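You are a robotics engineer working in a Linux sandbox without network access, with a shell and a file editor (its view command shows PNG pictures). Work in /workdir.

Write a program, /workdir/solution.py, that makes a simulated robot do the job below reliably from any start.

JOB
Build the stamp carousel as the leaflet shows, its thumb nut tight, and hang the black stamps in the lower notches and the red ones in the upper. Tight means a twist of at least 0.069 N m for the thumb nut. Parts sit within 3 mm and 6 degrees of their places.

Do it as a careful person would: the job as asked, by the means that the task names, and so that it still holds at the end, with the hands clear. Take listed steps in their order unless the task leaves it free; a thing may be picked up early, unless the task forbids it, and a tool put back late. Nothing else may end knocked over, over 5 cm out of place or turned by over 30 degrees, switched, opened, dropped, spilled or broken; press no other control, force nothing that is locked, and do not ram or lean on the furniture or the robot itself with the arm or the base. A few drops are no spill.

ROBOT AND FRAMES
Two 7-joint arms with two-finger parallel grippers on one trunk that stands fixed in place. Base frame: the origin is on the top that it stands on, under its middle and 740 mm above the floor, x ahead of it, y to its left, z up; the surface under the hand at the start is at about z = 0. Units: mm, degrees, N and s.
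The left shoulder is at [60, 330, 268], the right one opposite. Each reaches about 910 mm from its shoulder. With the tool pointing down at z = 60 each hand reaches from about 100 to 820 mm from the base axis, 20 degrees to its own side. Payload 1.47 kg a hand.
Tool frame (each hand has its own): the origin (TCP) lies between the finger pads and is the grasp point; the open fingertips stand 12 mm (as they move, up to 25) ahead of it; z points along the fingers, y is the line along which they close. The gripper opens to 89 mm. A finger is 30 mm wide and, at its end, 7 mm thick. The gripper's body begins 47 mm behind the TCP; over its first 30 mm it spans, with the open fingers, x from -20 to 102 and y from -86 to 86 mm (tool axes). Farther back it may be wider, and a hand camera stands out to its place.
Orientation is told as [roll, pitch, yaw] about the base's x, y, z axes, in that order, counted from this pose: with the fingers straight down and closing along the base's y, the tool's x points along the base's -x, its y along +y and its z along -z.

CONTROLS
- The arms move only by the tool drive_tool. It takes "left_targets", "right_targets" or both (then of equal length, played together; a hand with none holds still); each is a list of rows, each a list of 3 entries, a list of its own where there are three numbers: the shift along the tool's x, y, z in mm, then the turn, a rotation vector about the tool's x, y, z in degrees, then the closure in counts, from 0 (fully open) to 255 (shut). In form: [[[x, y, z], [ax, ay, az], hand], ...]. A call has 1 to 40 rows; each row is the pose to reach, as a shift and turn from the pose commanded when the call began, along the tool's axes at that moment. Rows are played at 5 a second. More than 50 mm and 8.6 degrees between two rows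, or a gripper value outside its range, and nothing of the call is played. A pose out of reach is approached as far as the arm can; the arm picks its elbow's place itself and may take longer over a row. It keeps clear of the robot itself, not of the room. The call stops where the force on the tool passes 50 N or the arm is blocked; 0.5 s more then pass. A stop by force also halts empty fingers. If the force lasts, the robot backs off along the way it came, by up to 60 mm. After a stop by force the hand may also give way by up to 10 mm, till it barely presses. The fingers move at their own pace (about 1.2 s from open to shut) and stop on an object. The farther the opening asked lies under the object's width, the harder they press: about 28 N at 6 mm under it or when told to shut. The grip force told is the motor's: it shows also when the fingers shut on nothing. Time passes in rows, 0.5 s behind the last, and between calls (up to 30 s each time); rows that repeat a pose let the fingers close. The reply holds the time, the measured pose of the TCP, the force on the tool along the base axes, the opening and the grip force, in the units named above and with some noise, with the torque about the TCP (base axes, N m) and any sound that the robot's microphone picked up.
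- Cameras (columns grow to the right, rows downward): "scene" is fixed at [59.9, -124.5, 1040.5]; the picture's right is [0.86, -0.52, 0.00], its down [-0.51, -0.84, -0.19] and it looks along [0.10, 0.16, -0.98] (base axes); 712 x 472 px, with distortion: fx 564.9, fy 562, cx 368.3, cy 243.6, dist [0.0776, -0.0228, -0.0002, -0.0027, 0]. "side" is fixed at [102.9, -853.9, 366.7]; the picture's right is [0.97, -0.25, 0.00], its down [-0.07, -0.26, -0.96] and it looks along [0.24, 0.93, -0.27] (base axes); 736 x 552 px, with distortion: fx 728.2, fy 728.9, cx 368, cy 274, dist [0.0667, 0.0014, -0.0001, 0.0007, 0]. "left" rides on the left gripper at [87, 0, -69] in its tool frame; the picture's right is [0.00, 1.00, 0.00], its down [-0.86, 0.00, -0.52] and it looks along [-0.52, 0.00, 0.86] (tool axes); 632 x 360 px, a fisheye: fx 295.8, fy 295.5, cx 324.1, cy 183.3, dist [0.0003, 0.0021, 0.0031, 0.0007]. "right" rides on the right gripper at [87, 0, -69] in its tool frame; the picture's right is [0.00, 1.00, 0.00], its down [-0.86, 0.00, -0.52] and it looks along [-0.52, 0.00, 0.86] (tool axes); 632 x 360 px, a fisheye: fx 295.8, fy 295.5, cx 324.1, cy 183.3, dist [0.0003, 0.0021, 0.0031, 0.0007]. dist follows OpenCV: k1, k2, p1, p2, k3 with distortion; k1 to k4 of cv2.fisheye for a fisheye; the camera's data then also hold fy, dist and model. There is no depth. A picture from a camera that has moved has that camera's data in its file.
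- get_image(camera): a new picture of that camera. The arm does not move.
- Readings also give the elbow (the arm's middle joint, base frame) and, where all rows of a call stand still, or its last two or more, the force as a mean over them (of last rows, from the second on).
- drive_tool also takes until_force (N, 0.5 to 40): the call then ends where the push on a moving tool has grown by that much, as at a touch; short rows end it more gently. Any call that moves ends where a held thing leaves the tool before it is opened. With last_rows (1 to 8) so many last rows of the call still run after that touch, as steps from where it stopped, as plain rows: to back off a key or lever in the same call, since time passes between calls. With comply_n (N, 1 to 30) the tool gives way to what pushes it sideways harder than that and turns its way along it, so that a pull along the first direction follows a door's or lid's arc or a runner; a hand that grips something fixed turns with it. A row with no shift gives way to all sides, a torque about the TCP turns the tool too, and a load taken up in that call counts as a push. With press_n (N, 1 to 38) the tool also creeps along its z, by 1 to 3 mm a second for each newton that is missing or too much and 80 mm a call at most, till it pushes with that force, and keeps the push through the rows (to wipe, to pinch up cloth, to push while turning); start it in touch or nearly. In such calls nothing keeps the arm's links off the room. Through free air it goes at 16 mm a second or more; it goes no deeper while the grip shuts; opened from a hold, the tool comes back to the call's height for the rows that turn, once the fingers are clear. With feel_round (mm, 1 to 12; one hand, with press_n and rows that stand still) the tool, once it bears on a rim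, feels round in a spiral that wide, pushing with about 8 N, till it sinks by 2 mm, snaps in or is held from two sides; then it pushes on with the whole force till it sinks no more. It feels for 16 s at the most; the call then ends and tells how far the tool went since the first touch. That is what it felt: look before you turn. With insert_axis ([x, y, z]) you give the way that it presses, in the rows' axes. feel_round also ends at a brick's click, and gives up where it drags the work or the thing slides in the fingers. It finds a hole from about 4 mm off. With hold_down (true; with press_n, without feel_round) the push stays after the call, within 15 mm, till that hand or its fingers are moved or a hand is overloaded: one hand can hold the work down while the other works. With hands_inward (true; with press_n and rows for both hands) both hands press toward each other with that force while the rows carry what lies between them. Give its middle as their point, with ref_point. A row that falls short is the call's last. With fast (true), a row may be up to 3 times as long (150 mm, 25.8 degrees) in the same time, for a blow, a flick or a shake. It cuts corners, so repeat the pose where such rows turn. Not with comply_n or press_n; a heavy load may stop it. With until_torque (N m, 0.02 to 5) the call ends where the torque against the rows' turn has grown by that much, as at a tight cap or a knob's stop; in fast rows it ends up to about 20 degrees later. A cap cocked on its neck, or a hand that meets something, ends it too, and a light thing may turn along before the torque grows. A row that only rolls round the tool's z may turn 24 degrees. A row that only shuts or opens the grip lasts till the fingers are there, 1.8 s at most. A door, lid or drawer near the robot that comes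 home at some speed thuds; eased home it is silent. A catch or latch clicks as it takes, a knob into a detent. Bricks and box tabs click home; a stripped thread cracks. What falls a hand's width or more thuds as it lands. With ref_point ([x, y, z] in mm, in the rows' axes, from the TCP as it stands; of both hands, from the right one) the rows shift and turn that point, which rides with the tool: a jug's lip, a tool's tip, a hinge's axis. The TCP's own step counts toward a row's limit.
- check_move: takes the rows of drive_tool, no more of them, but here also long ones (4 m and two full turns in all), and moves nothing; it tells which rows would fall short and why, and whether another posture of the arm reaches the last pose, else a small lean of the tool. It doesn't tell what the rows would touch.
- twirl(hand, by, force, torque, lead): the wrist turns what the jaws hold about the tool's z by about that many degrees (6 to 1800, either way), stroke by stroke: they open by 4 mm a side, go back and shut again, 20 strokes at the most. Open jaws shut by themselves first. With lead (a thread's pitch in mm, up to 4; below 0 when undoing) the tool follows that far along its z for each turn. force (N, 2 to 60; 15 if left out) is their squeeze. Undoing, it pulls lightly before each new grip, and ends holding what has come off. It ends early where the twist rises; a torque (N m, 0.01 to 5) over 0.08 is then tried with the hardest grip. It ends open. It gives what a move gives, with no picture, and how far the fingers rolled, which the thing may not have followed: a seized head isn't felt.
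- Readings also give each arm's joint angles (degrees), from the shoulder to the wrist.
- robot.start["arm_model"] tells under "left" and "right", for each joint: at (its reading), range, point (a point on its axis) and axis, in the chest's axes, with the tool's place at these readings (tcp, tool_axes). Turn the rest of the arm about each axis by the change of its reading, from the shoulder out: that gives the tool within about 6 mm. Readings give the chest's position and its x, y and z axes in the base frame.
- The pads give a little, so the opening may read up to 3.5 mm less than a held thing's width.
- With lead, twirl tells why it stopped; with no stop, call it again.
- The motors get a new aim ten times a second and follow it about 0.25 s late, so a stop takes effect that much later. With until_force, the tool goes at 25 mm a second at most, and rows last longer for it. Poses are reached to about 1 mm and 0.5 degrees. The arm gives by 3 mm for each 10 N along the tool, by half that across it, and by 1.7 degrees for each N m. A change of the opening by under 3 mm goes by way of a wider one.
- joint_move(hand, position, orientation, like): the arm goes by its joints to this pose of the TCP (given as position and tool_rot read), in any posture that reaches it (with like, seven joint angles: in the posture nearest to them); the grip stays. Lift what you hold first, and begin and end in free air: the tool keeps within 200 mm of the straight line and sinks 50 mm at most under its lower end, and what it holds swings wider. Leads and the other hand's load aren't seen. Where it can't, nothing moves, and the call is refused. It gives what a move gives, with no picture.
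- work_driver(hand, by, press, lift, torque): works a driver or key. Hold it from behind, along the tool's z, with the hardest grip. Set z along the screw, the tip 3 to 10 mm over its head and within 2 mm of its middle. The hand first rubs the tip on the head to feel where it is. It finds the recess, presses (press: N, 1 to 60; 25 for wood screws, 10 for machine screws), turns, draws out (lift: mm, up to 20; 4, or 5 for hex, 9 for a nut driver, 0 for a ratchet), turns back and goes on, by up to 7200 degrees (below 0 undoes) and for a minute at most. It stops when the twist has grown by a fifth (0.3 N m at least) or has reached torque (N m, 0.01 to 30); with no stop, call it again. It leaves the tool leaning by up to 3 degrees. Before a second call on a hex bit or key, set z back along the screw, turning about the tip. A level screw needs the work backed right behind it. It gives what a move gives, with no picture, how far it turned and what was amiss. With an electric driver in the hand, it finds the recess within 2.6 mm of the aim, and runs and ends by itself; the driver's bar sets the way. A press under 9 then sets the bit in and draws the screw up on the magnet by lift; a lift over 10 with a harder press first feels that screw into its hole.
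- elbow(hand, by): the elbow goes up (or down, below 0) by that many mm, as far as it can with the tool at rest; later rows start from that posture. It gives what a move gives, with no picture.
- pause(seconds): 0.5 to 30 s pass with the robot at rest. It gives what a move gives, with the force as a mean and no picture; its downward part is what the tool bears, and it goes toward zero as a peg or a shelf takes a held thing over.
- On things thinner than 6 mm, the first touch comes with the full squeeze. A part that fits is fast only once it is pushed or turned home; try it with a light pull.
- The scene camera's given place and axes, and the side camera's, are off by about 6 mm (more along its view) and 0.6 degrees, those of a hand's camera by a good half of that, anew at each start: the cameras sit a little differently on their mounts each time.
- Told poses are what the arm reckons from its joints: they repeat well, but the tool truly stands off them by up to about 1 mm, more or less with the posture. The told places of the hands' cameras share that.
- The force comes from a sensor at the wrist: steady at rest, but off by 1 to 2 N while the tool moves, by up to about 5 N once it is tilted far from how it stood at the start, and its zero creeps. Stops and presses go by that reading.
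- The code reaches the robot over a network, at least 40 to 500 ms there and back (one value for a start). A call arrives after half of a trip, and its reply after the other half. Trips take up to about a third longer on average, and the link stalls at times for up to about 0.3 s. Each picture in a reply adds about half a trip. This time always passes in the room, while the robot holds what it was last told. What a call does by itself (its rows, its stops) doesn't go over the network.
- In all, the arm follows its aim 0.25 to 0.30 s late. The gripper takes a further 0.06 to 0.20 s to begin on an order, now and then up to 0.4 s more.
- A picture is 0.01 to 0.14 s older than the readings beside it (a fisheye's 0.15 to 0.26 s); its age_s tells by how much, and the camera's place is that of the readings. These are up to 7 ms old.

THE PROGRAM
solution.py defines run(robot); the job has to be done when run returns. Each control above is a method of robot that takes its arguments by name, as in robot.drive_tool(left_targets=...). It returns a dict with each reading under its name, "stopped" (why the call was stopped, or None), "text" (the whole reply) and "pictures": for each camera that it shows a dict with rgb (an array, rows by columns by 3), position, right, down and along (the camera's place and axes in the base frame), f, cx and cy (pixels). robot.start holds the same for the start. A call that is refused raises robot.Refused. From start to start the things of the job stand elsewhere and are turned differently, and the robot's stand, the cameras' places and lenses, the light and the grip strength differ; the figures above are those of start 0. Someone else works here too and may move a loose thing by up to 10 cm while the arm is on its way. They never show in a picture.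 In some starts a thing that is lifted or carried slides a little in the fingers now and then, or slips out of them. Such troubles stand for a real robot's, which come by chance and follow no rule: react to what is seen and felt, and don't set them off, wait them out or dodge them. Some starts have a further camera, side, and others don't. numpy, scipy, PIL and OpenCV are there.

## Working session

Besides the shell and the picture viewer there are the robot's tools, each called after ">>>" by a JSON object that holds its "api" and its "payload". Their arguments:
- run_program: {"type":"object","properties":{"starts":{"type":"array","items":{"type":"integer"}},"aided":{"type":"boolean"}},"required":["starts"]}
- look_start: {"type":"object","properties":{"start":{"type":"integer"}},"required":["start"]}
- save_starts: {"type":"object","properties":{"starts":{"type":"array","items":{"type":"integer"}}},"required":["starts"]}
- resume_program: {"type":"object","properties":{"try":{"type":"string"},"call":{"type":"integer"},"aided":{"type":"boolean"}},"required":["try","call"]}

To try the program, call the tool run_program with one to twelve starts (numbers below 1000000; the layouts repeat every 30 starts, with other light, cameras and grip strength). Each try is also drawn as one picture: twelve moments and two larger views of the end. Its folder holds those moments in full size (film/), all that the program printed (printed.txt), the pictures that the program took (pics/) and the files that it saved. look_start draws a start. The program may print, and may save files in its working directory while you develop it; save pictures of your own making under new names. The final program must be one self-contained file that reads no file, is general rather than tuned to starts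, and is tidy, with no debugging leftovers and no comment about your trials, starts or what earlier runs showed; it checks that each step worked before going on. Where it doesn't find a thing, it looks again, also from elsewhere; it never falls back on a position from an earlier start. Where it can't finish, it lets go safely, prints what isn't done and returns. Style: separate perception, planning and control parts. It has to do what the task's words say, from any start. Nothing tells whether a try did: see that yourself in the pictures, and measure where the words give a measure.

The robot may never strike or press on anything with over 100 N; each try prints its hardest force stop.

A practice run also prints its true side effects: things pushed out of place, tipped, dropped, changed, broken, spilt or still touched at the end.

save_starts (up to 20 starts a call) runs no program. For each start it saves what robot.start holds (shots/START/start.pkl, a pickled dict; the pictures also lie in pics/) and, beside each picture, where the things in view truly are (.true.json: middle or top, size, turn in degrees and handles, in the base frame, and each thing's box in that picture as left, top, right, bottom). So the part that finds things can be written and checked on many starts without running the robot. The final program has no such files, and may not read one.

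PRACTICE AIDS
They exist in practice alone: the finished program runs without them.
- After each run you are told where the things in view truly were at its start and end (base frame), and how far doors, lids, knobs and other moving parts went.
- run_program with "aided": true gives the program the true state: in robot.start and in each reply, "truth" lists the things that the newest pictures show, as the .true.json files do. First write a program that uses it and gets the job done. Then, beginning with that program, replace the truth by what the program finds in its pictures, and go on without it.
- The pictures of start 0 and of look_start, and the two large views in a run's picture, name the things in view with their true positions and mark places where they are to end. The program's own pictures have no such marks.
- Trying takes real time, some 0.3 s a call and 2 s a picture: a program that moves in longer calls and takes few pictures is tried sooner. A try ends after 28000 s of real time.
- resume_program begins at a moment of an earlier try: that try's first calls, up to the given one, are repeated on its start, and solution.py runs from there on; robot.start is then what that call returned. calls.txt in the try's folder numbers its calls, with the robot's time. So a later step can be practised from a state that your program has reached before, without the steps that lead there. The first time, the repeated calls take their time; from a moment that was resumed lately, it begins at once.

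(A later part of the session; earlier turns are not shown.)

```bash
cd /workdir && cat src/a_models.py
```

```text
"""Builds the stamp carousel and hangs its stamps.

Units are mm, degrees and N, in the robot's base frame unless a name says otherwise.
The file has five parts: models, perception, planning, control and the job itself.
"""
import contextlib
import itertools
from dataclasses import dataclass, field, replace

import cv2
import numpy as np
from scipy.ndimage import binary_closing, binary_erosion, binary_opening, distance_transform_edt, label
from scipy.spatial.transform import Rotation

# ======================================================================================
# Models: geometry, the parts and the hand
# ======================================================================================

UP = np.array([0.0, 0.0, 1.0])
DARK, WHITE, RED, WOOD, STEEL, BRASS, GREY = MATERIALS = range(7)
BOARD_TOP = 8.0
UPRIGHT = 3.0   # a part that leans less than this counts as standing


def norm(v):
    return np.linalg.norm(v, axis=-1)


def unit(v):
    return v / np.maximum(norm(v), 1e-9)[..., None]


def dot(a, b):
    return (a * b).sum(-1)


def wrap(angle, period=360.0):
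    return (angle + period / 2) % period - period / 2


def heading(azimuth):
    a = np.radians(azimuth)
    return np.stack([np.cos(a), np.sin(a), 0 * a], -1)


def azimuth_of(v):
    return np.degrees(np.arctan2(v[..., 1], v[..., 0]))


def rotation(vector):
    return Rotation.from_rotvec(vector, degrees=True).as_matrix()


def leaning(azimuth, lean):
    """Axes whose z leans from the vertical toward the azimuth."""
    return rotation(UP * azimuth) @ rotation([0, lean, 0])


class Shape:
    """A part in its own frame: origin in the middle of its underside, z along its axis.

    pieces: convex bodies of revolution, each a material and (radius, height) corners.
    marks: round patches that face up or down, each (material, radius, height, facing);
        with a radius below zero the material lies outside the circle.
    notches: (count, radius of their inner ends), cut into the first piece.
    rests: the ways it can lie besides upright, each (lean of its axis, height of its middle).
    """
    SPACING = 2.5

    def __init__(self, name, pieces, marks=(), notches=None, rests=()):
        self.name, self.notches, self.rests = name, notches, rests
        self.materials = np.array([material for material, _ in pieces])
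        self.bounds = np.array([(max(r for r, _ in corners), corners[0][1], corners[-1][1])
                                for _, corners in pieces], float)
        self.radius, self.height = self.bounds[:, 0].max(), self.bounds[:, 2].max()
        creases, sides, faces = [], [], []
        for index, (material, corners) in enumerate(pieces):
            line = np.array([(0, corners[0][1]), *corners, (0, corners[-1][1])], float)
            steps = np.diff(line, axis=0)
            normals = unit(steps[:, ::-1] * [1, -1])
            faces.append(np.resize(np.c_[normals, dot(normals, line[1:])][1:-1], (3, 3)))
            if notches and index == 0:
                creases += self._notched_rim(*self.bounds[0], material)
                continue
            for k in range(1, len(line) - 1):
                creases += self._ring(*line[k], normals[k - 1], normals[k], material, index)
            for start, step, normal in zip(line[1:-2], steps[1:-1], normals[1:-1]):
                sides += [[*(start + t * step), *normal, material, index]
                          for t in self._spread(norm(step))]
        for material, radius, height, facing in marks:
            index = abs(self.bounds[:, 2 if facing > 0 else 1] - height).argmin()
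            creases += self._ring(radius, height, (0, facing), (0, 0), material, index)
        self.creases, self.sides, self.faces = np.array(creases), np.array(sides), np.array(faces)
        round_about = heading(np.arange(0, 360, 45))
        self.skin = np.vstack([self.creases[::2, :3], *(round_about * r + UP * z for r, z in self.sides[1::3, :2])])

    def _spread(self, length, least=1):
        count = max(least, round(length / self.SPACING))
        return (np.arange(count) + 0.5) / count

    def _ring(self, radius, height, below, above, material, piece):
        """Crease rows: point, tangent, outward way, the two face normals, material, piece."""
        rows = []
        for out in heading(360 * self._spread(2 * np.pi * min(radius, 30), 12)):
            first, second = (out * r + UP * z for r, z in (below, above))
            outward = first + second if any(above) else out
            rows.append([*(out * radius + UP * height), *np.cross(UP, out), *outward,
                         *first, *second, material, piece])
        return rows

    def _notched_rim(self, radius, bottom, top, material):
        count, inner = self.notches
        mouth = np.degrees(np.arcsin(NOTCH_MOUTH / 2 / radius))
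        throat = np.sqrt(radius ** 2 - NOTCH_MOUTH ** 2 / 4) - NOTCH_LEAD
        half = NOTCH_WIDTH / 2
        corners = np.vstack([radius * heading(-mouth), [throat, -half, 0], [inner, -half, 0],
                             [inner, half, 0], [throat, half, 0],
                             radius * heading(np.linspace(mouth, 360 / count - mouth, 11))])
        rows = []
        for k in range(count):
            line = corners @ rotation(UP * 360 * k / count).T
            for start, step in zip(line, np.diff(line, axis=0)):
                out = unit(np.cross(step, UP))
                for t in self._spread(norm(step) * 0.7):
                    for height, face in ((bottom, -UP), (top, UP)):
                        rows.append([*(start + t * step + UP * height), *unit(step),
                                     *out, *face, 0, 0, 0, material, 0])
        return rows

    def outline(self, eye):
        """Outline seen from a point: points, outward normals, materials and pieces."""
        c = self.creases
        sight = eye - c[:, :3]
        c = c[(dot(c[:, 9:12], sight) > 0) != (dot(c[:, 12:15], sight) > 0)]
        normals = unit(np.cross(c[:, 3:6], eye - c[:, :3]))
        found = [np.c_[c[:, :3], normals * np.sign(dot(normals, c[:, 6:9]))[:, None], c[:, 15:]]]
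        r, z, nr, nz = self.sides[:, :4].T
        cosine = (r - nz * (eye[2] - z) / nr) / max(norm(eye[:2]), 1e-6)
        s = self.sides[abs(cosine) < 1]
        for sign in (-1, 1):
            out = heading(azimuth_of(eye) + sign * np.degrees(np.arccos(cosine[abs(cosine) < 1])))
            found.append(np.c_[out * s[:, :1] + UP * s[:, 1:2],
                               out * s[:, 2:3] + UP * s[:, 3:4], s[:, 4:]])
        found = np.vstack(found)
        return found[:, :3], found[:, 3:6], found[:, 6].astype(int), found[:, 7].astype(int)


def stamp_shape(name, colour, base, rest):
    return Shape(name, [(WOOD, [(base - 0.6, 0), (base - 0.1, 11.2), (7, 17)]),
                        (WOOD, [(7, 17), (4.4, 22)]), (WOOD, [(4.4, 22), (4.4, 46)]),
                        (colour, [(11.2, 46), (11.6, 60), (9.4, 63.2), (3.2, 65.3)])],
                 marks=[(BRASS, 3.2, 65.3, 1)], rests=[rest])


def disc_shape(name, radius, notches):
    return Shape(name, [(WHITE, [(radius, 0), (radius, 3.9)]), (WHITE, [(12, 4), (12, 18)])],
                 marks=[(DARK, 5.1, 18, 1)], notches=notches,
                 rests=[(lean, 9 + radius * np.radians(lean)) for lean in (5, 12, 21)])


NOTCH_WIDTH, NOTCH_MOUTH, NOTCH_LEAD = 11.6, 17.0, 5.0
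FOOT = Shape('foot', [(GREY, [(63.6, 1), (63.6, 7.2), (10, 18)]), (STEEL, [(5, 18), (5, 184)]),
                      (STEEL, [(3.3, 184), (3.0, 198.5)])])
SLEEVE = Shape('sleeve', [(STEEL, [(9, 0), (9, 65)])],
               marks=[(DARK, 5.1, 65, 1), (WHITE, -5.1, 65, 1), (STEEL, 9, 65, 1)], rests=[(90, 9)])
LARGE_DISC = disc_shape('large disc', 82.8, (6, 63))
SMALL_DISC = disc_shape('small disc', 50.8, (4, 32))
NUT = Shape('thumb nut', [(DARK, [(9, 0), (9, 20.5)]), (DARK, [(15.3, 20.5), (15.5, 32.3), (13.5, 34.4)])],
            rests=[(74, 14), (180, 17.2)])
BLACK_STAMP = stamp_shape('black stamp', DARK, 18, (97, 15))
RED_STAMP = stamp_shape('red stamp', RED, 13, (91.5, 12.3))
PEG = Shape('peg', [(WOOD, [(5, 0), (5, 13)])])
MAST = Shape('mast', [(DARK, [(49, 0), (49, 88)]), (DARK, [(24, 88), (24, 500)])])
BRACKET = Shape('bracket', [(DARK, [(38, 86), (38, 113)])])
ARM_BASE = Shape('arm base', [(WHITE, [(66, 0), (66, 12)]), (WHITE, [(48, 12), (48, 150)])])

# The leaflet: what goes on the foot's post, in order, and which stamps hang in which disc.
STACK = [SLEEVE, LARGE_DISC, SLEEVE, SMALL_DISC, NUT]
STAMPS_OF = {LARGE_DISC: BLACK_STAMP, SMALL_DISC: RED_STAMP}
PARTS = {FOOT: 1, LARGE_DISC: 1, SMALL_DISC: 1, RED_STAMP: 4, BLACK_STAMP: 6, NUT: 1, SLEEVE: 2}
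FOOT_SEAT, PLATE_TOP, KNOB_BOTTOM, NECK_RADIUS, THREAD_PITCH = 18.0, 4.0, 46.0, 4.8, 1.25


@dataclass(eq=False)
class Thing:
    """A part at a place: its origin and its axes (as columns)."""
    shape: Shape
    origin: np.ndarray
    axes: np.ndarray

    @property
    def axis(self):
        return self.axes[:, 2]

    @property
    def yaw(self):
        return azimuth_of(self.axes[:, 0])

    @property
    def middle(self):
        return self.at(self.shape.height / 2)

    @property
    def lean(self):
        return np.degrees(np.arccos(np.clip(self.axis[2], -1, 1)))

    @property
    def on_end(self):
        return abs(self.lean - 90) > 90 - UPRIGHT

    @property
    def lying(self):
        return abs(self.lean - 90) < 45

    @property
    def skin(self):
        """Points on its edges and sides."""
        return self.origin + self.shape.skin @ self.axes.T

    def at(self, height):
        return self.origin + self.axis * height

    def local(self, points):
        return (points - self.origin) @ self.axes

    def moved(self, shift, turn=(0, 0, 0)):
        """The same part, shifted and turned about its middle."""
        turn = rotation(turn)
        return Thing(self.shape, self.middle + shift + turn @ (self.origin - self.middle),
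                     turn @ self.axes)

    def within(self, origin, axes):
        """The same part, told in another frame."""
        return Thing(self.shape, (self.origin - origin) @ axes, axes.T @ self.axes)

    def carried(self, origin, axes):
        """Where the part is when the frame that it is told in has this place."""
        return Thing(self.shape, origin + axes @ self.origin, axes @ self.axes)

    def become(self, other):
        self.origin, self.axes = other.origin, other.axes


# What stands on the table of the robot itself.
STAND = [Thing(shape, np.array([x, y, 0.0]), np.eye(3))
         for shape, x, y in ((MAST, 0, 0), (BRACKET, 46, 0), (ARM_BASE, 60, 330), (ARM_BASE, 60, -330))]
MAP_STEP = 4.0
MAP = np.mgrid[-100:800:MAP_STEP, -700:700:MAP_STEP, 0:1][..., 0].transpose(1, 2, 0)


@dataclass
class Board:
    """The wooden board that the parts stand on; its first axis runs along its length."""
    centre: np.ndarray
    axes: np.ndarray
    half: np.ndarray
    verge: np.ndarray = None   # for each point of the map, how far it is outside the bare table

    def off_table(self, points):
        """How far the points lie outside the bare table round the board (below zero: inside)."""
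        cells = ((points - MAP[0, 0])[:, :2] / MAP_STEP).round().astype(int)
        return self.verge[tuple(cells.clip(0, np.subtract(self.verge.shape, 1)).T)]

    def beyond(self, points):
        """How far the points lie outside the board's edge (below zero: inside)."""
        return (abs((points - self.centre) @ self.axes)[..., :2] - self.half).max(-1)

    def place(self, along, across=0.0):
        return self.centre + self.axes @ [along, across, 0]

    def grid(self, step, margin=0.0):
        along, across = (np.arange(-h - margin, h + margin + 1e-6, step) for h in self.half)
        flat = np.array([(a, b, 0) for a in along for b in across])
        return self.centre + flat @ self.axes.T


def distance_to(thing, points):
    """Distance of the points from the thing, leaving its notches and bore aside (below zero: inside)."""
    local = thing.local(points)[..., None, :]
    r, z, (radius, bottom, top) = norm(local[..., :2]), local[..., 2], thing.shape.bounds.T
    out, along = r - radius, np.maximum(bottom - z, z - top)
    distance = np.hypot(np.maximum(out, 0), np.maximum(along, 0)) + np.minimum(np.maximum(out, along), 0)
    for outward, upward, offset in thing.shape.faces.transpose(1, 2, 0):
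        distance = np.maximum(distance, r * outward + z * upward - offset)
    return distance.min(-1)


@dataclass
class World:
    """What is known of the table. A notch is a disc's shape and a number."""
    board: Board
    loose: list = field(default_factory=list)
    tower: list = field(default_factory=list)
    hung: dict = field(default_factory=dict)
    pegs: list = field(default_factory=list)
    letdowns: list = field(default_factory=list)   # parts that could not be taken, each with the grasp tried

    @property
    def post(self):
        return self.tower[0].origin

    @property
    def carousel(self):
        return [*self.tower, *self.hung.values()]

    @property
    def discs(self):
        return {thing.shape: thing for thing in self.tower if thing.shape.notches}

    @property
    def landmark(self):
        """The part of the carousel that shows best where it stands."""
        return self.discs.get(LARGE_DISC, self.tower[0])

    @property
    def notches(self):
        return [(shape, k) for shape in self.discs for k in range(shape.notches[0])]

    def things(self, *but):
        return [thing for thing in (*self.carousel, *self.loose) if thing not in but]

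    def misses(self, thing):
        """The grasps that failed at the part where it now seems to be; None stands for finding no grasp."""
        return [grasp for old, grasp in self.letdowns if old.shape is thing.shape and norm(old.middle - thing.middle) < 15]

    def hopeless(self, thing):
        return thing in self.loose and len(self.misses(thing)) >= 3

    def at_hand(self, shape):
        return [thing for thing in self.loose if thing.shape is shape and not self.hopeless(thing)]

    def missing(self, shape):
        """How many such parts are unaccounted for; one that cannot be taken may have been a mirage."""
        return max(PARTS[shape] - sum(thing.shape is shape and not self.hopeless(thing) for thing in self.things()), 0)

    def move_carousel(self, landmark):
        """Moves the whole carousel so that its landmark comes to the given place."""
        origin, axes = self.landmark.origin, self.landmark.axes
        for thing in self.carousel:
            thing.become(thing.within(origin, axes).carried(landmark.origin, landmark.axes))

    def next_seat(self, yaw=0.0):
        """The next part of the stack, as it will sit on the post."""
        level = FOOT_SEAT + sum(thing.shape.height for thing in self.tower[1:])
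        return Thing(STACK[len(self.tower) - 1], self.post + UP * level, leaning(yaw, 0))

    def seat_in(self, notch):
        """A stamp as it hangs in the notch; its yaw points out of the notch."""
        disc, (count, inner) = self.discs[notch[0]], notch[0].notches
        out = disc.yaw + 360 * notch[1] / count
        origin = disc.at(PLATE_TOP - KNOB_BOTTOM) + heading(out) * (inner + NECK_RADIUS)
        return Thing(STAMPS_OF[disc.shape], origin, leaning(out, 0))


def tool_axes(pose):
    """A pose is x, y, z, azimuth, tilt: the fingers lean by tilt toward the azimuth and close level."""
    ahead, tilt = heading(pose[..., 3]), np.radians(pose[..., 4:])
    y, z = np.cross(UP, ahead), ahead * np.sin(tilt) - UP * np.cos(tilt)
    return np.stack([np.cross(y, z), y, z], -1)


def fingertip(gap):
    return np.interp(gap, [30, 45, 65, 89], [25, 23, 19, 12])


def finger_hulls(gap):
    """Corners, in the tool's frame, of the convex bodies that hide part of the hand camera's view."""
    pad = [(x, y, z) for x in (-15, 15) for y, z in ((-0.5, 1.5), (9, 1.5), (-0.5, -60), (19, -40))]
    link = [(x, y, z) for x in (-15, 18) for y, z in ((3, -45), (19, -45), (0, -80), (55, -80))]
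    return [(np.array(hull) + [0, gap / 2, fingertip(gap)]) * [1, side, 1]
            for hull in (pad, link) for side in (-1, 1)]


def hand_balls(gap):
    """Balls (x, y, z, radius in the tool's frame) that cover the hand with a little to spare."""
    finger = np.array([(-9, 3.5, -6, 6), (0, 3.5, -6, 6), (9, 3.5, -6, 6), (-8, 5, -18, 8), (8, 5, -18, 8),
                       (-6, 8, -32, 11), (6, 8, -32, 11), (0, 14, -50, 19)]) + [0, gap / 2, fingertip(gap), 0]
    half = np.vstack([finger, [(0, 42 + gap / 4, -66, 24), (0, 25, -68, 25), (0, 10, -105, 45), (-42, 8, -94, 24)]])
    middle = [(0, 0, -68, 25), (87, 0, -69, 22), (70, 0, -88, 18), (52, 0, -106, 18),
              (0, 0, -140, 45), (0, 0, -190, 60), (0, 0, -250, 60)]
    return np.vstack([half, half * [1, -1, 1, 1], middle])


class Chain:
    """An arm's joints, from the robot's own description."""

    def __init__(self, model, chest, sign):
        self.sign, self.readings, self.limits = sign, np.array(model['at']), np.array(model['range'])
        self.points, self.axes = np.array(model['point']) + chest, unit(np.array(model['axis']))
        self.tcp, self.tool = np.array(model['tcp']) + chest, np.array(model['tool_axes']).T

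    def azimuth(self, joints):
        """The tool's azimuth, roughly, counting whole turns."""
        return self.sign * (180 - joints[0] + joints[6])

    def forward(self, joints):
        turn, shift, points, axes = np.eye(3), np.zeros(3), [], []
        for point, axis, step in zip(self.points, self.axes, rotation(self.axes * (joints - self.readings)[:, None])):
            points.append(turn @ point + shift)
            axes.append(turn @ axis)
            turn, shift = turn @ step, shift + turn @ (point - step @ point)
        return turn @ self.tcp + shift, turn @ self.tool, np.array(points), np.array(axes)

    def posture(self, pose):
        """Joint angles for the pose with the elbow upright."""
        axes, free = tool_axes(pose), [0, 1, 3, 4, 5, 6]
        first = -self.sign * azimuth_of(pose[:3] - 200 * axes[:, 2] - self.points[0])
        joints = np.array([first, 0, 0, 110, 0, 70, self.sign * pose[3] - 180 + first])
        for _ in range(40):
            tcp, tool, points, spins = self.forward(joints)
            error = np.r_[(pose[:3] - tcp) / 200, Rotation.from_matrix(axes @ tool.T).as_rotvec()]
            slope = np.vstack([np.cross(spins, tcp - points).T / 200, spins.T])[:, free]
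            step = slope.T @ np.linalg.solve(slope @ slope.T + 1e-3 * np.eye(6), error)
            joints[free] += np.degrees(step).clip(-12, 12)
        return joints.clip(*self.limits.T)
```

```bash
cd /workdir && cat src/b_vision.py
```

```text
# ======================================================================================
# Perception: outlines of the models are matched with edges in the pictures
# ======================================================================================

# Colours are counted relative to the board's. For each material: the mix of red, green and
# blue that falls across its outline, and by how much the same mix of logarithms falls.
EDGE_MIX = np.array([[-1, 0, 0], [0, 0, 1], [1, -1, 0], [1, 0, -1], [-1, 0, 1], [0, 1, 0], [-1, 0, 0]], np.float32)
EDGE_FALL = np.array([0.5, 0.2, 0.35, 0.15, 0.2, 0.35, 0.4], np.float32)
EDGE_WORTH = np.array([1, 1, 1, 1, 0.5, 0.6, 3])


def ramp(value, zero, one):
    return np.clip((value - zero) / (one - zero), 0, 1)


class View:
    """A picture with its camera's model and place."""

    def __init__(self, picture, eye=None, axes=None):
        self.rgb = cv2.GaussianBlur(picture['rgb'].astype(np.float32), (0, 0), 0.7)
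        self.eye, self.axes = camera_place(picture) if eye is None else (eye, axes)
        self.focal = np.array([picture['f'], picture.get('fy', picture['f'])])
        self.centre = np.array([picture['cx'], picture['cy']])
        self.dist = np.array(picture.get('dist', np.zeros(5)), float)
        self.fisheye = picture.get('model') == 'fisheye'
        rim = cv2.GaussianBlur(self.rgb.max(2), (0, 0), 2) < 4
        self.blocked = cv2.dilate(rim.astype(np.float32), np.ones((9, 9)))
        self.image = self.looks = None

    def shift(self, twist):
        """Corrects the camera's place by a shift and a turn in its own axes."""
        self.eye, self.axes = self.eye + self.axes @ twist[:3], self.axes @ rotation(twist[3:])

    def project(self, points):
        q, k = (points - self.eye) @ self.axes, self.dist
        if self.fisheye:
            r = np.hypot(q[..., 0], q[..., 1]) + 1e-9
            t = np.arctan2(r, q[..., 2])
            t2 = np.minimum(t * t, 2.0)
            flat = q[..., :2] * (t / r * (1 + t2 * np.polyval(k[3::-1], t2)))[..., None]
        else:
            flat = q[..., :2] / np.maximum(q[..., 2:], 1.0)
            x, y = flat[..., 0], flat[..., 1]
            r2 = np.minimum(x * x + y * y, 1.5)
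            flat = flat * (1 + r2 * np.polyval(k[[4, 1, 0]], r2))[..., None] + np.stack(
                [2 * k[2] * x * y + k[3] * (r2 + 2 * x * x),
                 2 * k[3] * x * y + k[2] * (r2 + 2 * y * y)], -1)
        return (flat * self.focal + self.centre).astype(np.float32)

    def sample(self, image, points):
        """The image's values at a 2-d array of points; NaN outside the picture."""
        return cv2.remap(image, self.project(points), None, cv2.INTER_LINEAR, borderValue=(np.nan,) * 4)

    def block(self, corners):
        """Leaves out the part of the picture that a convex body covers."""
        cv2.fillConvexPoly(self.blocked, cv2.convexHull(self.project(corners).astype(np.int32)), 1)

    def colour_of(self, board):
        points = board.grid(8, -10)[None]
        return np.median(self.sample(self.rgb, points)[self.sample(self.blocked, points) == 0], 0)

    def balance(self, board_colour):
        """Prepares, for each material, how like it each pixel is and its edge measure."""
        self.image = np.where(self.blocked[..., None] > 0, np.nan, self.rgb / board_colour).astype(np.float32)
        logs = np.log(self.image + 0.03)
        level, redness, warmth = logs[..., 0], logs[..., 0] - logs[..., 1], logs[..., 0] - logs[..., 2]
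        likeness = {DARK: ramp(level, -0.4, -0.7) * ramp(redness, 0.45, 0.3),
                    WHITE: ramp(warmth, -0.1, -0.25) * ramp(level, -0.9, -0.5),
                    RED: ramp(redness, 0.25, 0.45),
                    WOOD: ramp(warmth, 0.03, 0.12) * ramp(redness, 0.45, 0.3) * ramp(level, -1.5, -1.1),
                    STEEL: ramp(warmth, -0.05, -0.2) * ramp(level, -1.1, -0.7),
                    BRASS: ramp(warmth, 0.0, 0.15) * ramp(level, -0.9, -0.5),
                    GREY: ramp(level, -0.05, -0.3) * ramp(warmth, 0.0, -0.1)}
        self.looks = [np.dstack([likeness[m], logs @ EDGE_MIX[m] / EDGE_FALL[m]]).astype(np.float32)
                      for m in MATERIALS]


def camera_place(picture):
    u, _, v = np.linalg.svd(np.array([picture[k] for k in ('right', 'down', 'along')], float).T)
    return np.array(picture['position'], float), u @ v


class HandCamera:
    """A camera on a gripper. How it sits there is told only roughly, and is measured on the parts."""

    def __init__(self, picture, position, axes):
        eye, turn = camera_place(picture)
        self.eye, self.axes, self.board_colour = (eye - position) @ axes, axes.T @ turn, None

    def view(self, picture, position, axes, gap, board):
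        view = View(picture, position + axes @ self.eye, axes @ self.axes)
        for hull in finger_hulls(gap):
            view.block(position + hull @ axes.T)
        if board is not None:
            if self.board_colour is None:
                self.board_colour = view.colour_of(board)
            view.balance(self.board_colour)
        return view

    def calibrate(self, things, views, reaches):
        """Corrects the camera's mount, the views and the places of the upright things together."""
        freedoms = [freedom([6, 6, 0], [0, 0, 4 if thing.shape.notches else 0]) for thing in things]
        fitted, twist = refine(things, freedoms, views, reaches=reaches, calibrate=True)
        self.eye, self.axes = self.eye + self.axes @ twist[:3], self.axes @ rotation(twist[3:])
        for thing, fit in zip(things, fitted):
            thing.become(fit)


def find_board(view):
    """The largest warm-coloured patch on the table in front of the robot, or None."""
    points = MAP + UP * BOARD_TOP
    rgb = np.nan_to_num(view.sample(view.rgb, points)) + 3
    warmth = np.log(rgb[..., 0] / rgb[..., 2])
    lit = (rgb.min(2) > 25) & (abs(points[..., :2] - [360, 0]) < [280, 520]).all(2)
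    if not lit.any():
        return None
    wood = lit & (warmth > np.percentile(warmth[lit], 30) + 0.3)
    wood = cv2.morphologyEx(wood.astype(np.uint8), cv2.MORPH_OPEN, np.ones((2, 2)))
    count, labels, stats, _ = cv2.connectedComponentsWithStats(wood)
    if count < 2:
        return None
    patch = points[labels == 1 + stats[1:, cv2.CC_STAT_AREA].argmax()]
    centre, size, angle = cv2.minAreaRect(patch[:, :2].astype(np.float32))
    if min(size) < 180 or max(size) < 500:
        return None
    angle = 90 + wrap(angle + (90 if size[1] > size[0] else 0) - 90, 180)
    board = Board(np.array([*centre, BOARD_TOP]), rotation(UP * angle), np.array(sorted(size)[::-1]) / 2)
    bare = bare_table(view, board)
    board.verge = MAP_STEP * (distance_transform_edt(~bare) - distance_transform_edt(bare))
    return board


def bare_table(view, board):
    """Which points of the map are on the board, or on the table round it with nothing unknown on it."""
    red, green, blue = np.log(view.sample(cv2.GaussianBlur(view.rgb, (0, 0), 1), MAP) + 3).transpose(2, 0, 1)
    colour, outside = np.dstack([green, red - blue, red - green]), board.beyond(MAP)
    change = colour - np.nanmedian(colour[(outside > 12) & (outside < 30)], 0)
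    like = ((change > [-0.9, -0.06, -0.06]) & (change < [0.3, 0.06, 0.06])).all(2)
    patches, _ = label(binary_opening(binary_closing(like | (outside < 15)), np.ones((9, 9))))
    at_mast = (norm(MAP) < 130) & (MAP[..., 0] > -30)
    return binary_erosion(patches == np.median(patches[outside < 0])) | (outside < 25) | at_mast


def crossed(thing, points, eye, through=False):
    """For each point and piece of the thing: does the sight line to the point cross the piece?"""
    start = thing.local(eye)
    way = thing.local(points) - start
    radius, bottom, top = thing.shape.bounds.T
    rise = np.where(abs(way[:, 2:]) < 1e-6, 1e-6, way[:, 2:])
    a, b = (bottom - start[2]) / rise, (top - start[2]) / rise
    first = np.maximum(np.minimum(a, b), 0)
    last = np.minimum(np.maximum(a, b), 9 if through else 0.999)
    nearest = -(way[:, :2] @ start[:2]) / (dot(way[:, :2], way[:, :2]) + 1e-9)
    along = np.clip(nearest[:, None], first, last)
    return (first < last) & (norm(start[:2] + along[..., None] * way[:, None, :2]) < radius)


def visible_outline(thing, view, others=()):
    """Points, outward normals and materials of the outline that nothing known hides."""
    points, normals, materials, pieces = thing.shape.outline(thing.local(view.eye))
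    points, normals = thing.origin + points @ thing.axes.T, normals @ thing.axes.T
    alike = materials[:, None] == thing.shape.materials
    hidden = crossed(thing, points, view.eye) | alike & crossed(thing, points + normals, view.eye, True)
    keep = ~(hidden & (pieces[:, None] != np.arange(len(thing.shape.bounds)))).any(1)
    for other in others:
        keep &= ~crossed(other, points, view.eye).any(1)
    return points[keep], normals[keep], materials[keep]


def match_streak(sleeve, views, others, shifts):
    """A lying sleeve mirrors its ground at the edges, but shows as a bright grey streak of its own length."""
    spine = sleeve.at(np.r_[np.linspace(4, sleeve.shape.height - 4, 8), -11, sleeve.shape.height + 11][:, None])
    found, counted = np.zeros((2, len(shifts), len(spine)))
    for view in views:
        across = np.array([-12, 12, -6, -3, 0, 3, 6])[:, None] * unit(np.cross(sleeve.axis, view.eye - sleeve.middle))
        probes = (spine[:, None] + across).reshape(-1, 3) + shifts[:, None]
        bright = view.sample(view.looks[WHITE], probes)[..., 1].reshape(len(shifts), len(spine), -1)
        grey = view.sample(view.looks[STEEL], probes)[..., 0].reshape(bright.shape)[..., 2:].max(2)
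        core = bright[..., 2:].max(2)
        fit = grey * np.tanh(np.maximum(core - bright[..., :2].max(2), 0) / 1.5)
        fit[:, 8:] = np.tanh(np.maximum(core[:, [0, 7]] - core[:, 8:], 0) / 1.5)
        for other in others:
            fit[:, crossed(other, spine, view.eye).any(1)] = np.nan
        found, counted = found + np.nan_to_num(fit), counted + ~np.isnan(fit)
    body, ends = (found[:, part].sum(1) / (counted[:, part].sum(1) + 0.01) for part in (slice(8), slice(8, None)))
    return body * (0.2 + 0.8 * ends) * ramp(counted.sum(1), 0, 9), 6 * counted.sum(1)


def match(thing, views, others=(), shifts=np.zeros((1, 3)), slack=0.0, most=200):
    """How well the thing, at each shift, shows in the views (0 to 1) and how much of it is in view."""
    if thing.shape is SLEEVE and thing.lying:
        return match_streak(thing, views, others, shifts)
    found, counted = np.zeros((2, len(shifts), len(MATERIALS)))
    for view in views:
        points, normals, materials = visible_outline(thing, view, others)
        across = normals * np.maximum(1.6 * norm(points - view.eye) / view.focal[0], 1.2 + slack)[:, None]
        for m in np.unique(materials):
            chosen = np.flatnonzero(materials == m)
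            every = -(-len(chosen) // most)
            chosen = chosen[::every]
            inside, outside = (view.sample(view.looks[m], points[chosen] + side * across[chosen] + shifts[:, None])
                               for side in (-1, 1))
            fit = inside[..., 0] * np.clip(inside[..., 1] - outside[..., 1], 0, 1)
            found[:, m] += every * np.nansum(fit, 1)
            counted[:, m] += every * (~np.isnan(fit)).sum(1)
    weights = EDGE_WORTH / (counted + 12)
    return (found * weights).sum(1) / (counted * weights + 0.01).sum(1), counted.sum(1)


def measure_edges(view, points, normals, materials, reach):
    """For each outline point: its edge's distance outward (pixels), the edge's contrast, mm per pixel."""
    pixel = norm(points - view.eye) / view.focal[0]
    steps = np.arange(-reach - 1.5, reach + 1.6, 0.5)
    probes = points[:, None] + (pixel[:, None] * steps)[..., None] * normals[:, None]
    profile = dot(view.sample(view.image, probes), EDGE_MIX[materials][:, None])
    fall = np.nan_to_num(profile[:, :-4] - profile[:, 4:], nan=-1.0)
    best = np.clip(fall.argmax(1), 1, fall.shape[1] - 2)
    a, b, c = (fall[np.arange(len(best)), best + k] for k in (-1, 0, 1))
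    peak = steps[best + 2] + 0.5 * np.clip(0.5 * (a - c) / np.minimum(a - 2 * b + c, -1e-6), -1, 1)
    whole = ~np.isnan(profile[:, 2 * reach - 2:2 * reach + 9]).any(1) & (np.minimum(a, c) > -1)
    return peak, np.where(whole & (b >= a) & (b >= c), b, 0), pixel


def freedom(shift, turn=(0, 0, 0), azimuth=0.0):
    """A pose's likely errors as a matrix; the axes run along the azimuth, to its left and up."""
    return np.kron(np.eye(2), rotation(UP * azimuth)) * np.r_[shift, turn]


def refine(things, freedoms, views, others=(), reaches=(6, 4, 2, 2), calibrate=False):
    """Fits the things to the edges in the views. Returns them and the correction of the camera's mount.

    With calibrate, the views are corrected too: by the mount that they share and a little each.
    """
    freedoms = list(freedoms)
    if calibrate:
        freedoms += [freedom([0.3] * 3, [0.08] * 3)] * len(views) + [freedom([3] * 3, [0.4] * 3)]
    state, fitted = np.zeros((len(freedoms), 6)), list(things)
    for reach in reaches:
        rows, gaps, weights = [np.zeros((0, state.size))], [], []
        for (k, view), (index, thing) in itertools.product(enumerate(views), enumerate(fitted)):
            rest = [t for t in (*fitted, *others) if t is not thing]
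            points, normals, materials = visible_outline(thing, view, rest)
            if len(points) == 0:
                continue
            gap, contrast, pixel = measure_edges(view, points, normals, materials, reach)
            row = np.zeros((len(points), *state.shape))
            lever = np.radians(np.cross(points - thing.middle, normals))
            row[:, index] = np.c_[normals, lever] @ freedoms[index]
            for slot in (len(things) + k, -1) if calibrate else ():
                lever = np.radians(np.cross(points - view.eye, normals))
                row[:, slot] = -np.c_[normals @ view.axes, lever @ view.axes] @ freedoms[slot]
            rows.append(row.reshape(len(points), -1) / pixel[:, None])
            gaps.extend(gap)
            weights.extend(ramp(contrast, 0.03, 0.18))
        rows, gaps, weights = np.vstack(rows), np.array(gaps), np.array(weights)
        step = np.zeros(state.size)
        for spread in np.geomspace(reach, max(reach / 4, 0.6), 6):
            trust = weights / (1 + ((gaps - rows @ step) / spread) ** 2) ** 2
            step = np.linalg.solve((rows.T * trust) @ rows + np.eye(state.size),
                                   rows.T @ (trust * gaps) - state.ravel())
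        step = step.reshape(state.shape)
        state += step
        fitted = [thing.moved(*np.split(free @ s, 2)) for thing, free, s in zip(things, freedoms, state)]
        for slot, view in enumerate(views if calibrate else (), len(things)):
            view.shift(freedoms[slot] @ step[slot] + freedoms[-1] @ step[-1])
    return fitted, (freedoms[-1] @ state[-1] if calibrate else None)


GONE, SEEN, SURE = 0.2, 0.5, 0.62


def best_yaw(disc, views, others):
    half = 180 / disc.shape.notches[0]
    return max((disc.moved(0, disc.axis * yaw) for yaw in np.arange(-half, half, 2.0)),
               key=lambda turned: match(turned, views, others, slack=0.5)[0][0])


def centre_on_streak(sleeve, views, others):
    shifts, turns = np.mgrid[-8:9:2, -8:9:2, 0:1].reshape(3, -1).T, np.arange(-15, 16, 5)
    for _ in range(2):
        worth = np.array([match(sleeve.moved(0, UP * turn), views, others, shifts)[0] for turn in turns]) ** 10 + 1e-20
        sleeve = sleeve.moved(worth.sum(0) @ shifts / worth.sum(), UP * (worth.sum(1) @ turns) / worth.sum())
    return sleeve


def settle(thing, views, others=(), fallen=False):
    """Fits a part that rests about where it is said to; returns it and how well it shows.

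    After a fall, a part that seems to stand may lean on something.
    """
    if thing.shape is SLEEVE and thing.lying:
        thing = centre_on_streak(thing, views, others)
        return thing, match(thing, views, others)[0][0]
    tipping = freedom([5, 5, 4], [6, 6, 4])
    if thing.on_end or thing.shape is SLEEVE:
        free = freedom([5, 5, 0], [0, 0, 4 if thing.shape.notches else 0])
    elif thing.lying:
        free = freedom([5, 5, 1.5 * len(views) - 1], [0, 3 * len(views), 10], azimuth_of(thing.axis))
    else:
        free = tipping * min(len(views), 3) / 3
    (thing,), _ = refine([thing], [free], views, others)
    if thing.lean < UPRIGHT:
        thing.axes = leaning(thing.yaw, 0)
    score = match(thing, views, others)[0][0]
    if fallen and thing.lean < UPRIGHT and thing.shape is not SLEEVE and len(views) > 1:
        (tipped,), _ = refine([thing], [tipping], views, others)
        if tipped.lean > UPRIGHT + 1 and match(tipped, views, others)[0][0] > score - 0.04:
            return settle(tipped, views, others)
    return thing, score


def lean_on_peg(world, thing):
    """Only the top of a standing sleeve shows. If that is a little beside a peg, the sleeve is cocked on it."""
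    for peg in world.pegs if thing.shape is SLEEVE and not thing.lying else ():
        up = thing.at(SLEEVE.height) - peg.middle
        if 6 < norm(up[:2]) < 31:
            axes = leaning(azimuth_of(up), np.degrees(np.arcsin(norm(up[:2]) / SLEEVE.height)))
            return Thing(SLEEVE, peg.middle, axes)
    return thing


def rest_poses(shape, fallen):
    """The ways a part can rest with its middle over the origin."""
    for lean, height in [(0, shape.height / 2), *(shape.rests if fallen else ())]:
        for azimuth in np.linspace(0, 360, 1 + int(30 * np.sin(np.radians(lean))), endpoint=False):
            axes = leaning(azimuth, lean)
            yield Thing(shape, UP * height - axes[:, 2] * shape.height / 2, axes)


def search(shape, views, places, others=(), fallen=False, count=1):
    """Parts of that shape that seem to rest on any of the places, each with how well it shows."""
    _, tiles = np.unique(places // [48, 48, 40], axis=0, return_inverse=True)
    guesses = []
    for tile in range(tiles.max() + 1):
        spots = places[tiles.ravel() == tile]
        centre = spots.mean(0)
        for pose in rest_poses(shape, fallen):
            scores, _ = match(pose.moved(centre), views, shifts=spots - centre, slack=1.2, most=20)
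            guesses.append((scores.max(), pose.moved(spots[scores.argmax()])))
    results = []
    for score, guess in sorted(guesses, key=lambda g: -g[0]):
        if score < SEEN / 2 or len(results) >= 2 * count + 8:
            break
        if overlaps(guess, [*others, *STAND]) or any(norm(guess.origin - t.origin) < 8 for t, _ in results):
            continue
        if shape.notches:
            guess = best_yaw(guess, views, others)
        thing, score = settle(guess, views, others, fallen)
        doubtful = fallen and sum(match(thing, [view], others)[0][0] > 0.8 * SEEN for view in views) < 2
        results.append((thing, score * (0.8 if doubtful else 1)))
    return sorted((result for result in results if result[1] > SEEN), key=lambda result: -result[1])


def overlaps(thing, others):
    core = np.vstack([thing.skin, thing.at(np.linspace(0, thing.shape.height, 12)[:, None])])
    for other in others:
        if norm(other.middle - thing.middle) < 200:
            depth = -distance_to(other, core)
            if depth.max() > 6 or (depth > 0).mean() > 0.3 or norm(other.middle - thing.middle) < 15:
                return True
    return False


def in_view(thing, views, others):
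    """Whether enough of the thing's outline would show to judge if it is there."""
    return match(thing, views, others)[1][0] > 40


def fit_along(thing, views, others, drops, free):
    """Fits an upright part whose height is in doubt; returns it and how well it shows."""
    shifts = -UP * np.array(drops, float)[:, None]
    thing = thing.moved(shifts[match(thing, views, others, shifts, slack=0.3)[0].argmax()])
    if thing.shape.notches:
        thing = best_yaw(thing, views, others)
    (thing,), _ = refine([thing], [freedom([free, free, 4], [0, 0, 5 if thing.shape.notches else 0])],
                         views, others, reaches=(6, 4, 2))
    return thing, match(thing, views, others)[0][0]


def fit_carousel(world, views, tolerance=0.0):
    """Whether the views show the carousel; it is moved if they show it farther off than the tolerance."""
    mark, others = world.landmark, world.things(world.landmark)
    fitted, score = settle(mark, views, others)
    if mark.shape.notches and len(views) > 1:
        fitted, score = settle(best_yaw(fitted, views, others), views, others)
    if score > 0.8 * SEEN and norm(fitted.skin - mark.skin).max() > tolerance:
        world.move_carousel(fitted)
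    return score > 0.8 * SEEN


def fit_upper_disc(world, views):
    """The upper disc can turn on the post until the nut is tight."""
    disc = world.discs.get(SMALL_DISC)
    if disc is not None:
        fitted, score = fit_along(disc, views, world.things(disc), [0], 0.3)
        if score > 0.8 * SEEN:
            disc.axes = fitted.axes


def part_on_post(world, views):
    """The next part of the stack if it shows in its seat, else None; the nut may be still on top of its thread."""
    seat = world.next_seat()
    thing, score = fit_along(seat, views, world.things(), range(-15 if seat.shape is NUT else -1, 2), 0.3)
    if score > 0.8 * SEEN:
        return Thing(thing.shape, thing.origin if seat.shape is NUT else seat.origin, thing.axes)
    return None


def stamp_in(world, notch, views):
    """The stamp that hangs anywhere along the notch, or None."""
    seat = world.seat_in(notch)
    places = seat.origin + heading(seat.yaw) * np.arange(0, 20, 2.0)[:, None]
    others = [thing for thing in world.things(world.hung.get(notch)) if thing.shape is seat.shape or thing in world.tower]
    guess = seat.moved(places[match(seat, views, others, places - seat.origin, slack=0.5)[0].argmax()] - seat.origin)
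    stamp, score = settle(guess, views, others)
    return stamp if score > 0.8 * SEEN else None


def align_board(world, view):
    """Moves the board by as much as the view that it was found in is off at the foot."""
    view.balance(view.colour_of(world.board))
    for foot, _ in search(FOOT, [view], world.post + np.mgrid[-28:29:4, -28:29:4, 0:1].reshape(3, -1).T)[:1]:
        view.eye = view.eye + world.post - foot.origin
        world.board = find_board(view) or world.board


def check_notches(world, views):
    for notch in world.notches:
        if in_view(world.seat_in(notch), views, world.things(world.hung.get(notch))):
            stamp = stamp_in(world, notch, views)
            world.hung.pop(notch, None)
            if stamp is not None:
                world.hung[notch] = stamp


def check_loose(world, views, centre, radius):
    """Forgets the loose parts near a point that aren't where they were, and refits the others."""
    for thing in list(world.loose):
        others = world.things(thing)
        if norm((thing.middle - centre)[:2]) < radius and in_view(thing, views, others):
            fitted, score = settle(thing, views, others, fallen=True)
            if score - distrust(world, fitted) > SEEN:
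                thing.become(lean_on_peg(world, fitted))
            else:
                world.loose.remove(thing)


def distrust(world, thing):
    return 0.08 * len(world.misses(thing))


def adopt(world, finds, bar):
    """Takes the clearest finds for the parts that are missing."""
    for thing, score in sorted(finds, key=lambda find: distrust(world, find[0]) - find[1]):
        if score - distrust(world, thing) > bar and world.missing(thing.shape) and not overlaps(thing, world.things() + STAND):
            (world.tower if thing.shape is FOOT else world.loose).append(lean_on_peg(world, thing))


def find_missing(world, views, places, shapes, bar, fallen=False):
    """Adopts the missing parts that show better than the bar; returns the fainter finds too."""
    finds = []
    for shape in shapes:
        if world.missing(shape):
            finds += search(shape, views, places, world.things(), fallen, world.missing(shape))
            adopt(world, finds, bar)
    return finds
```

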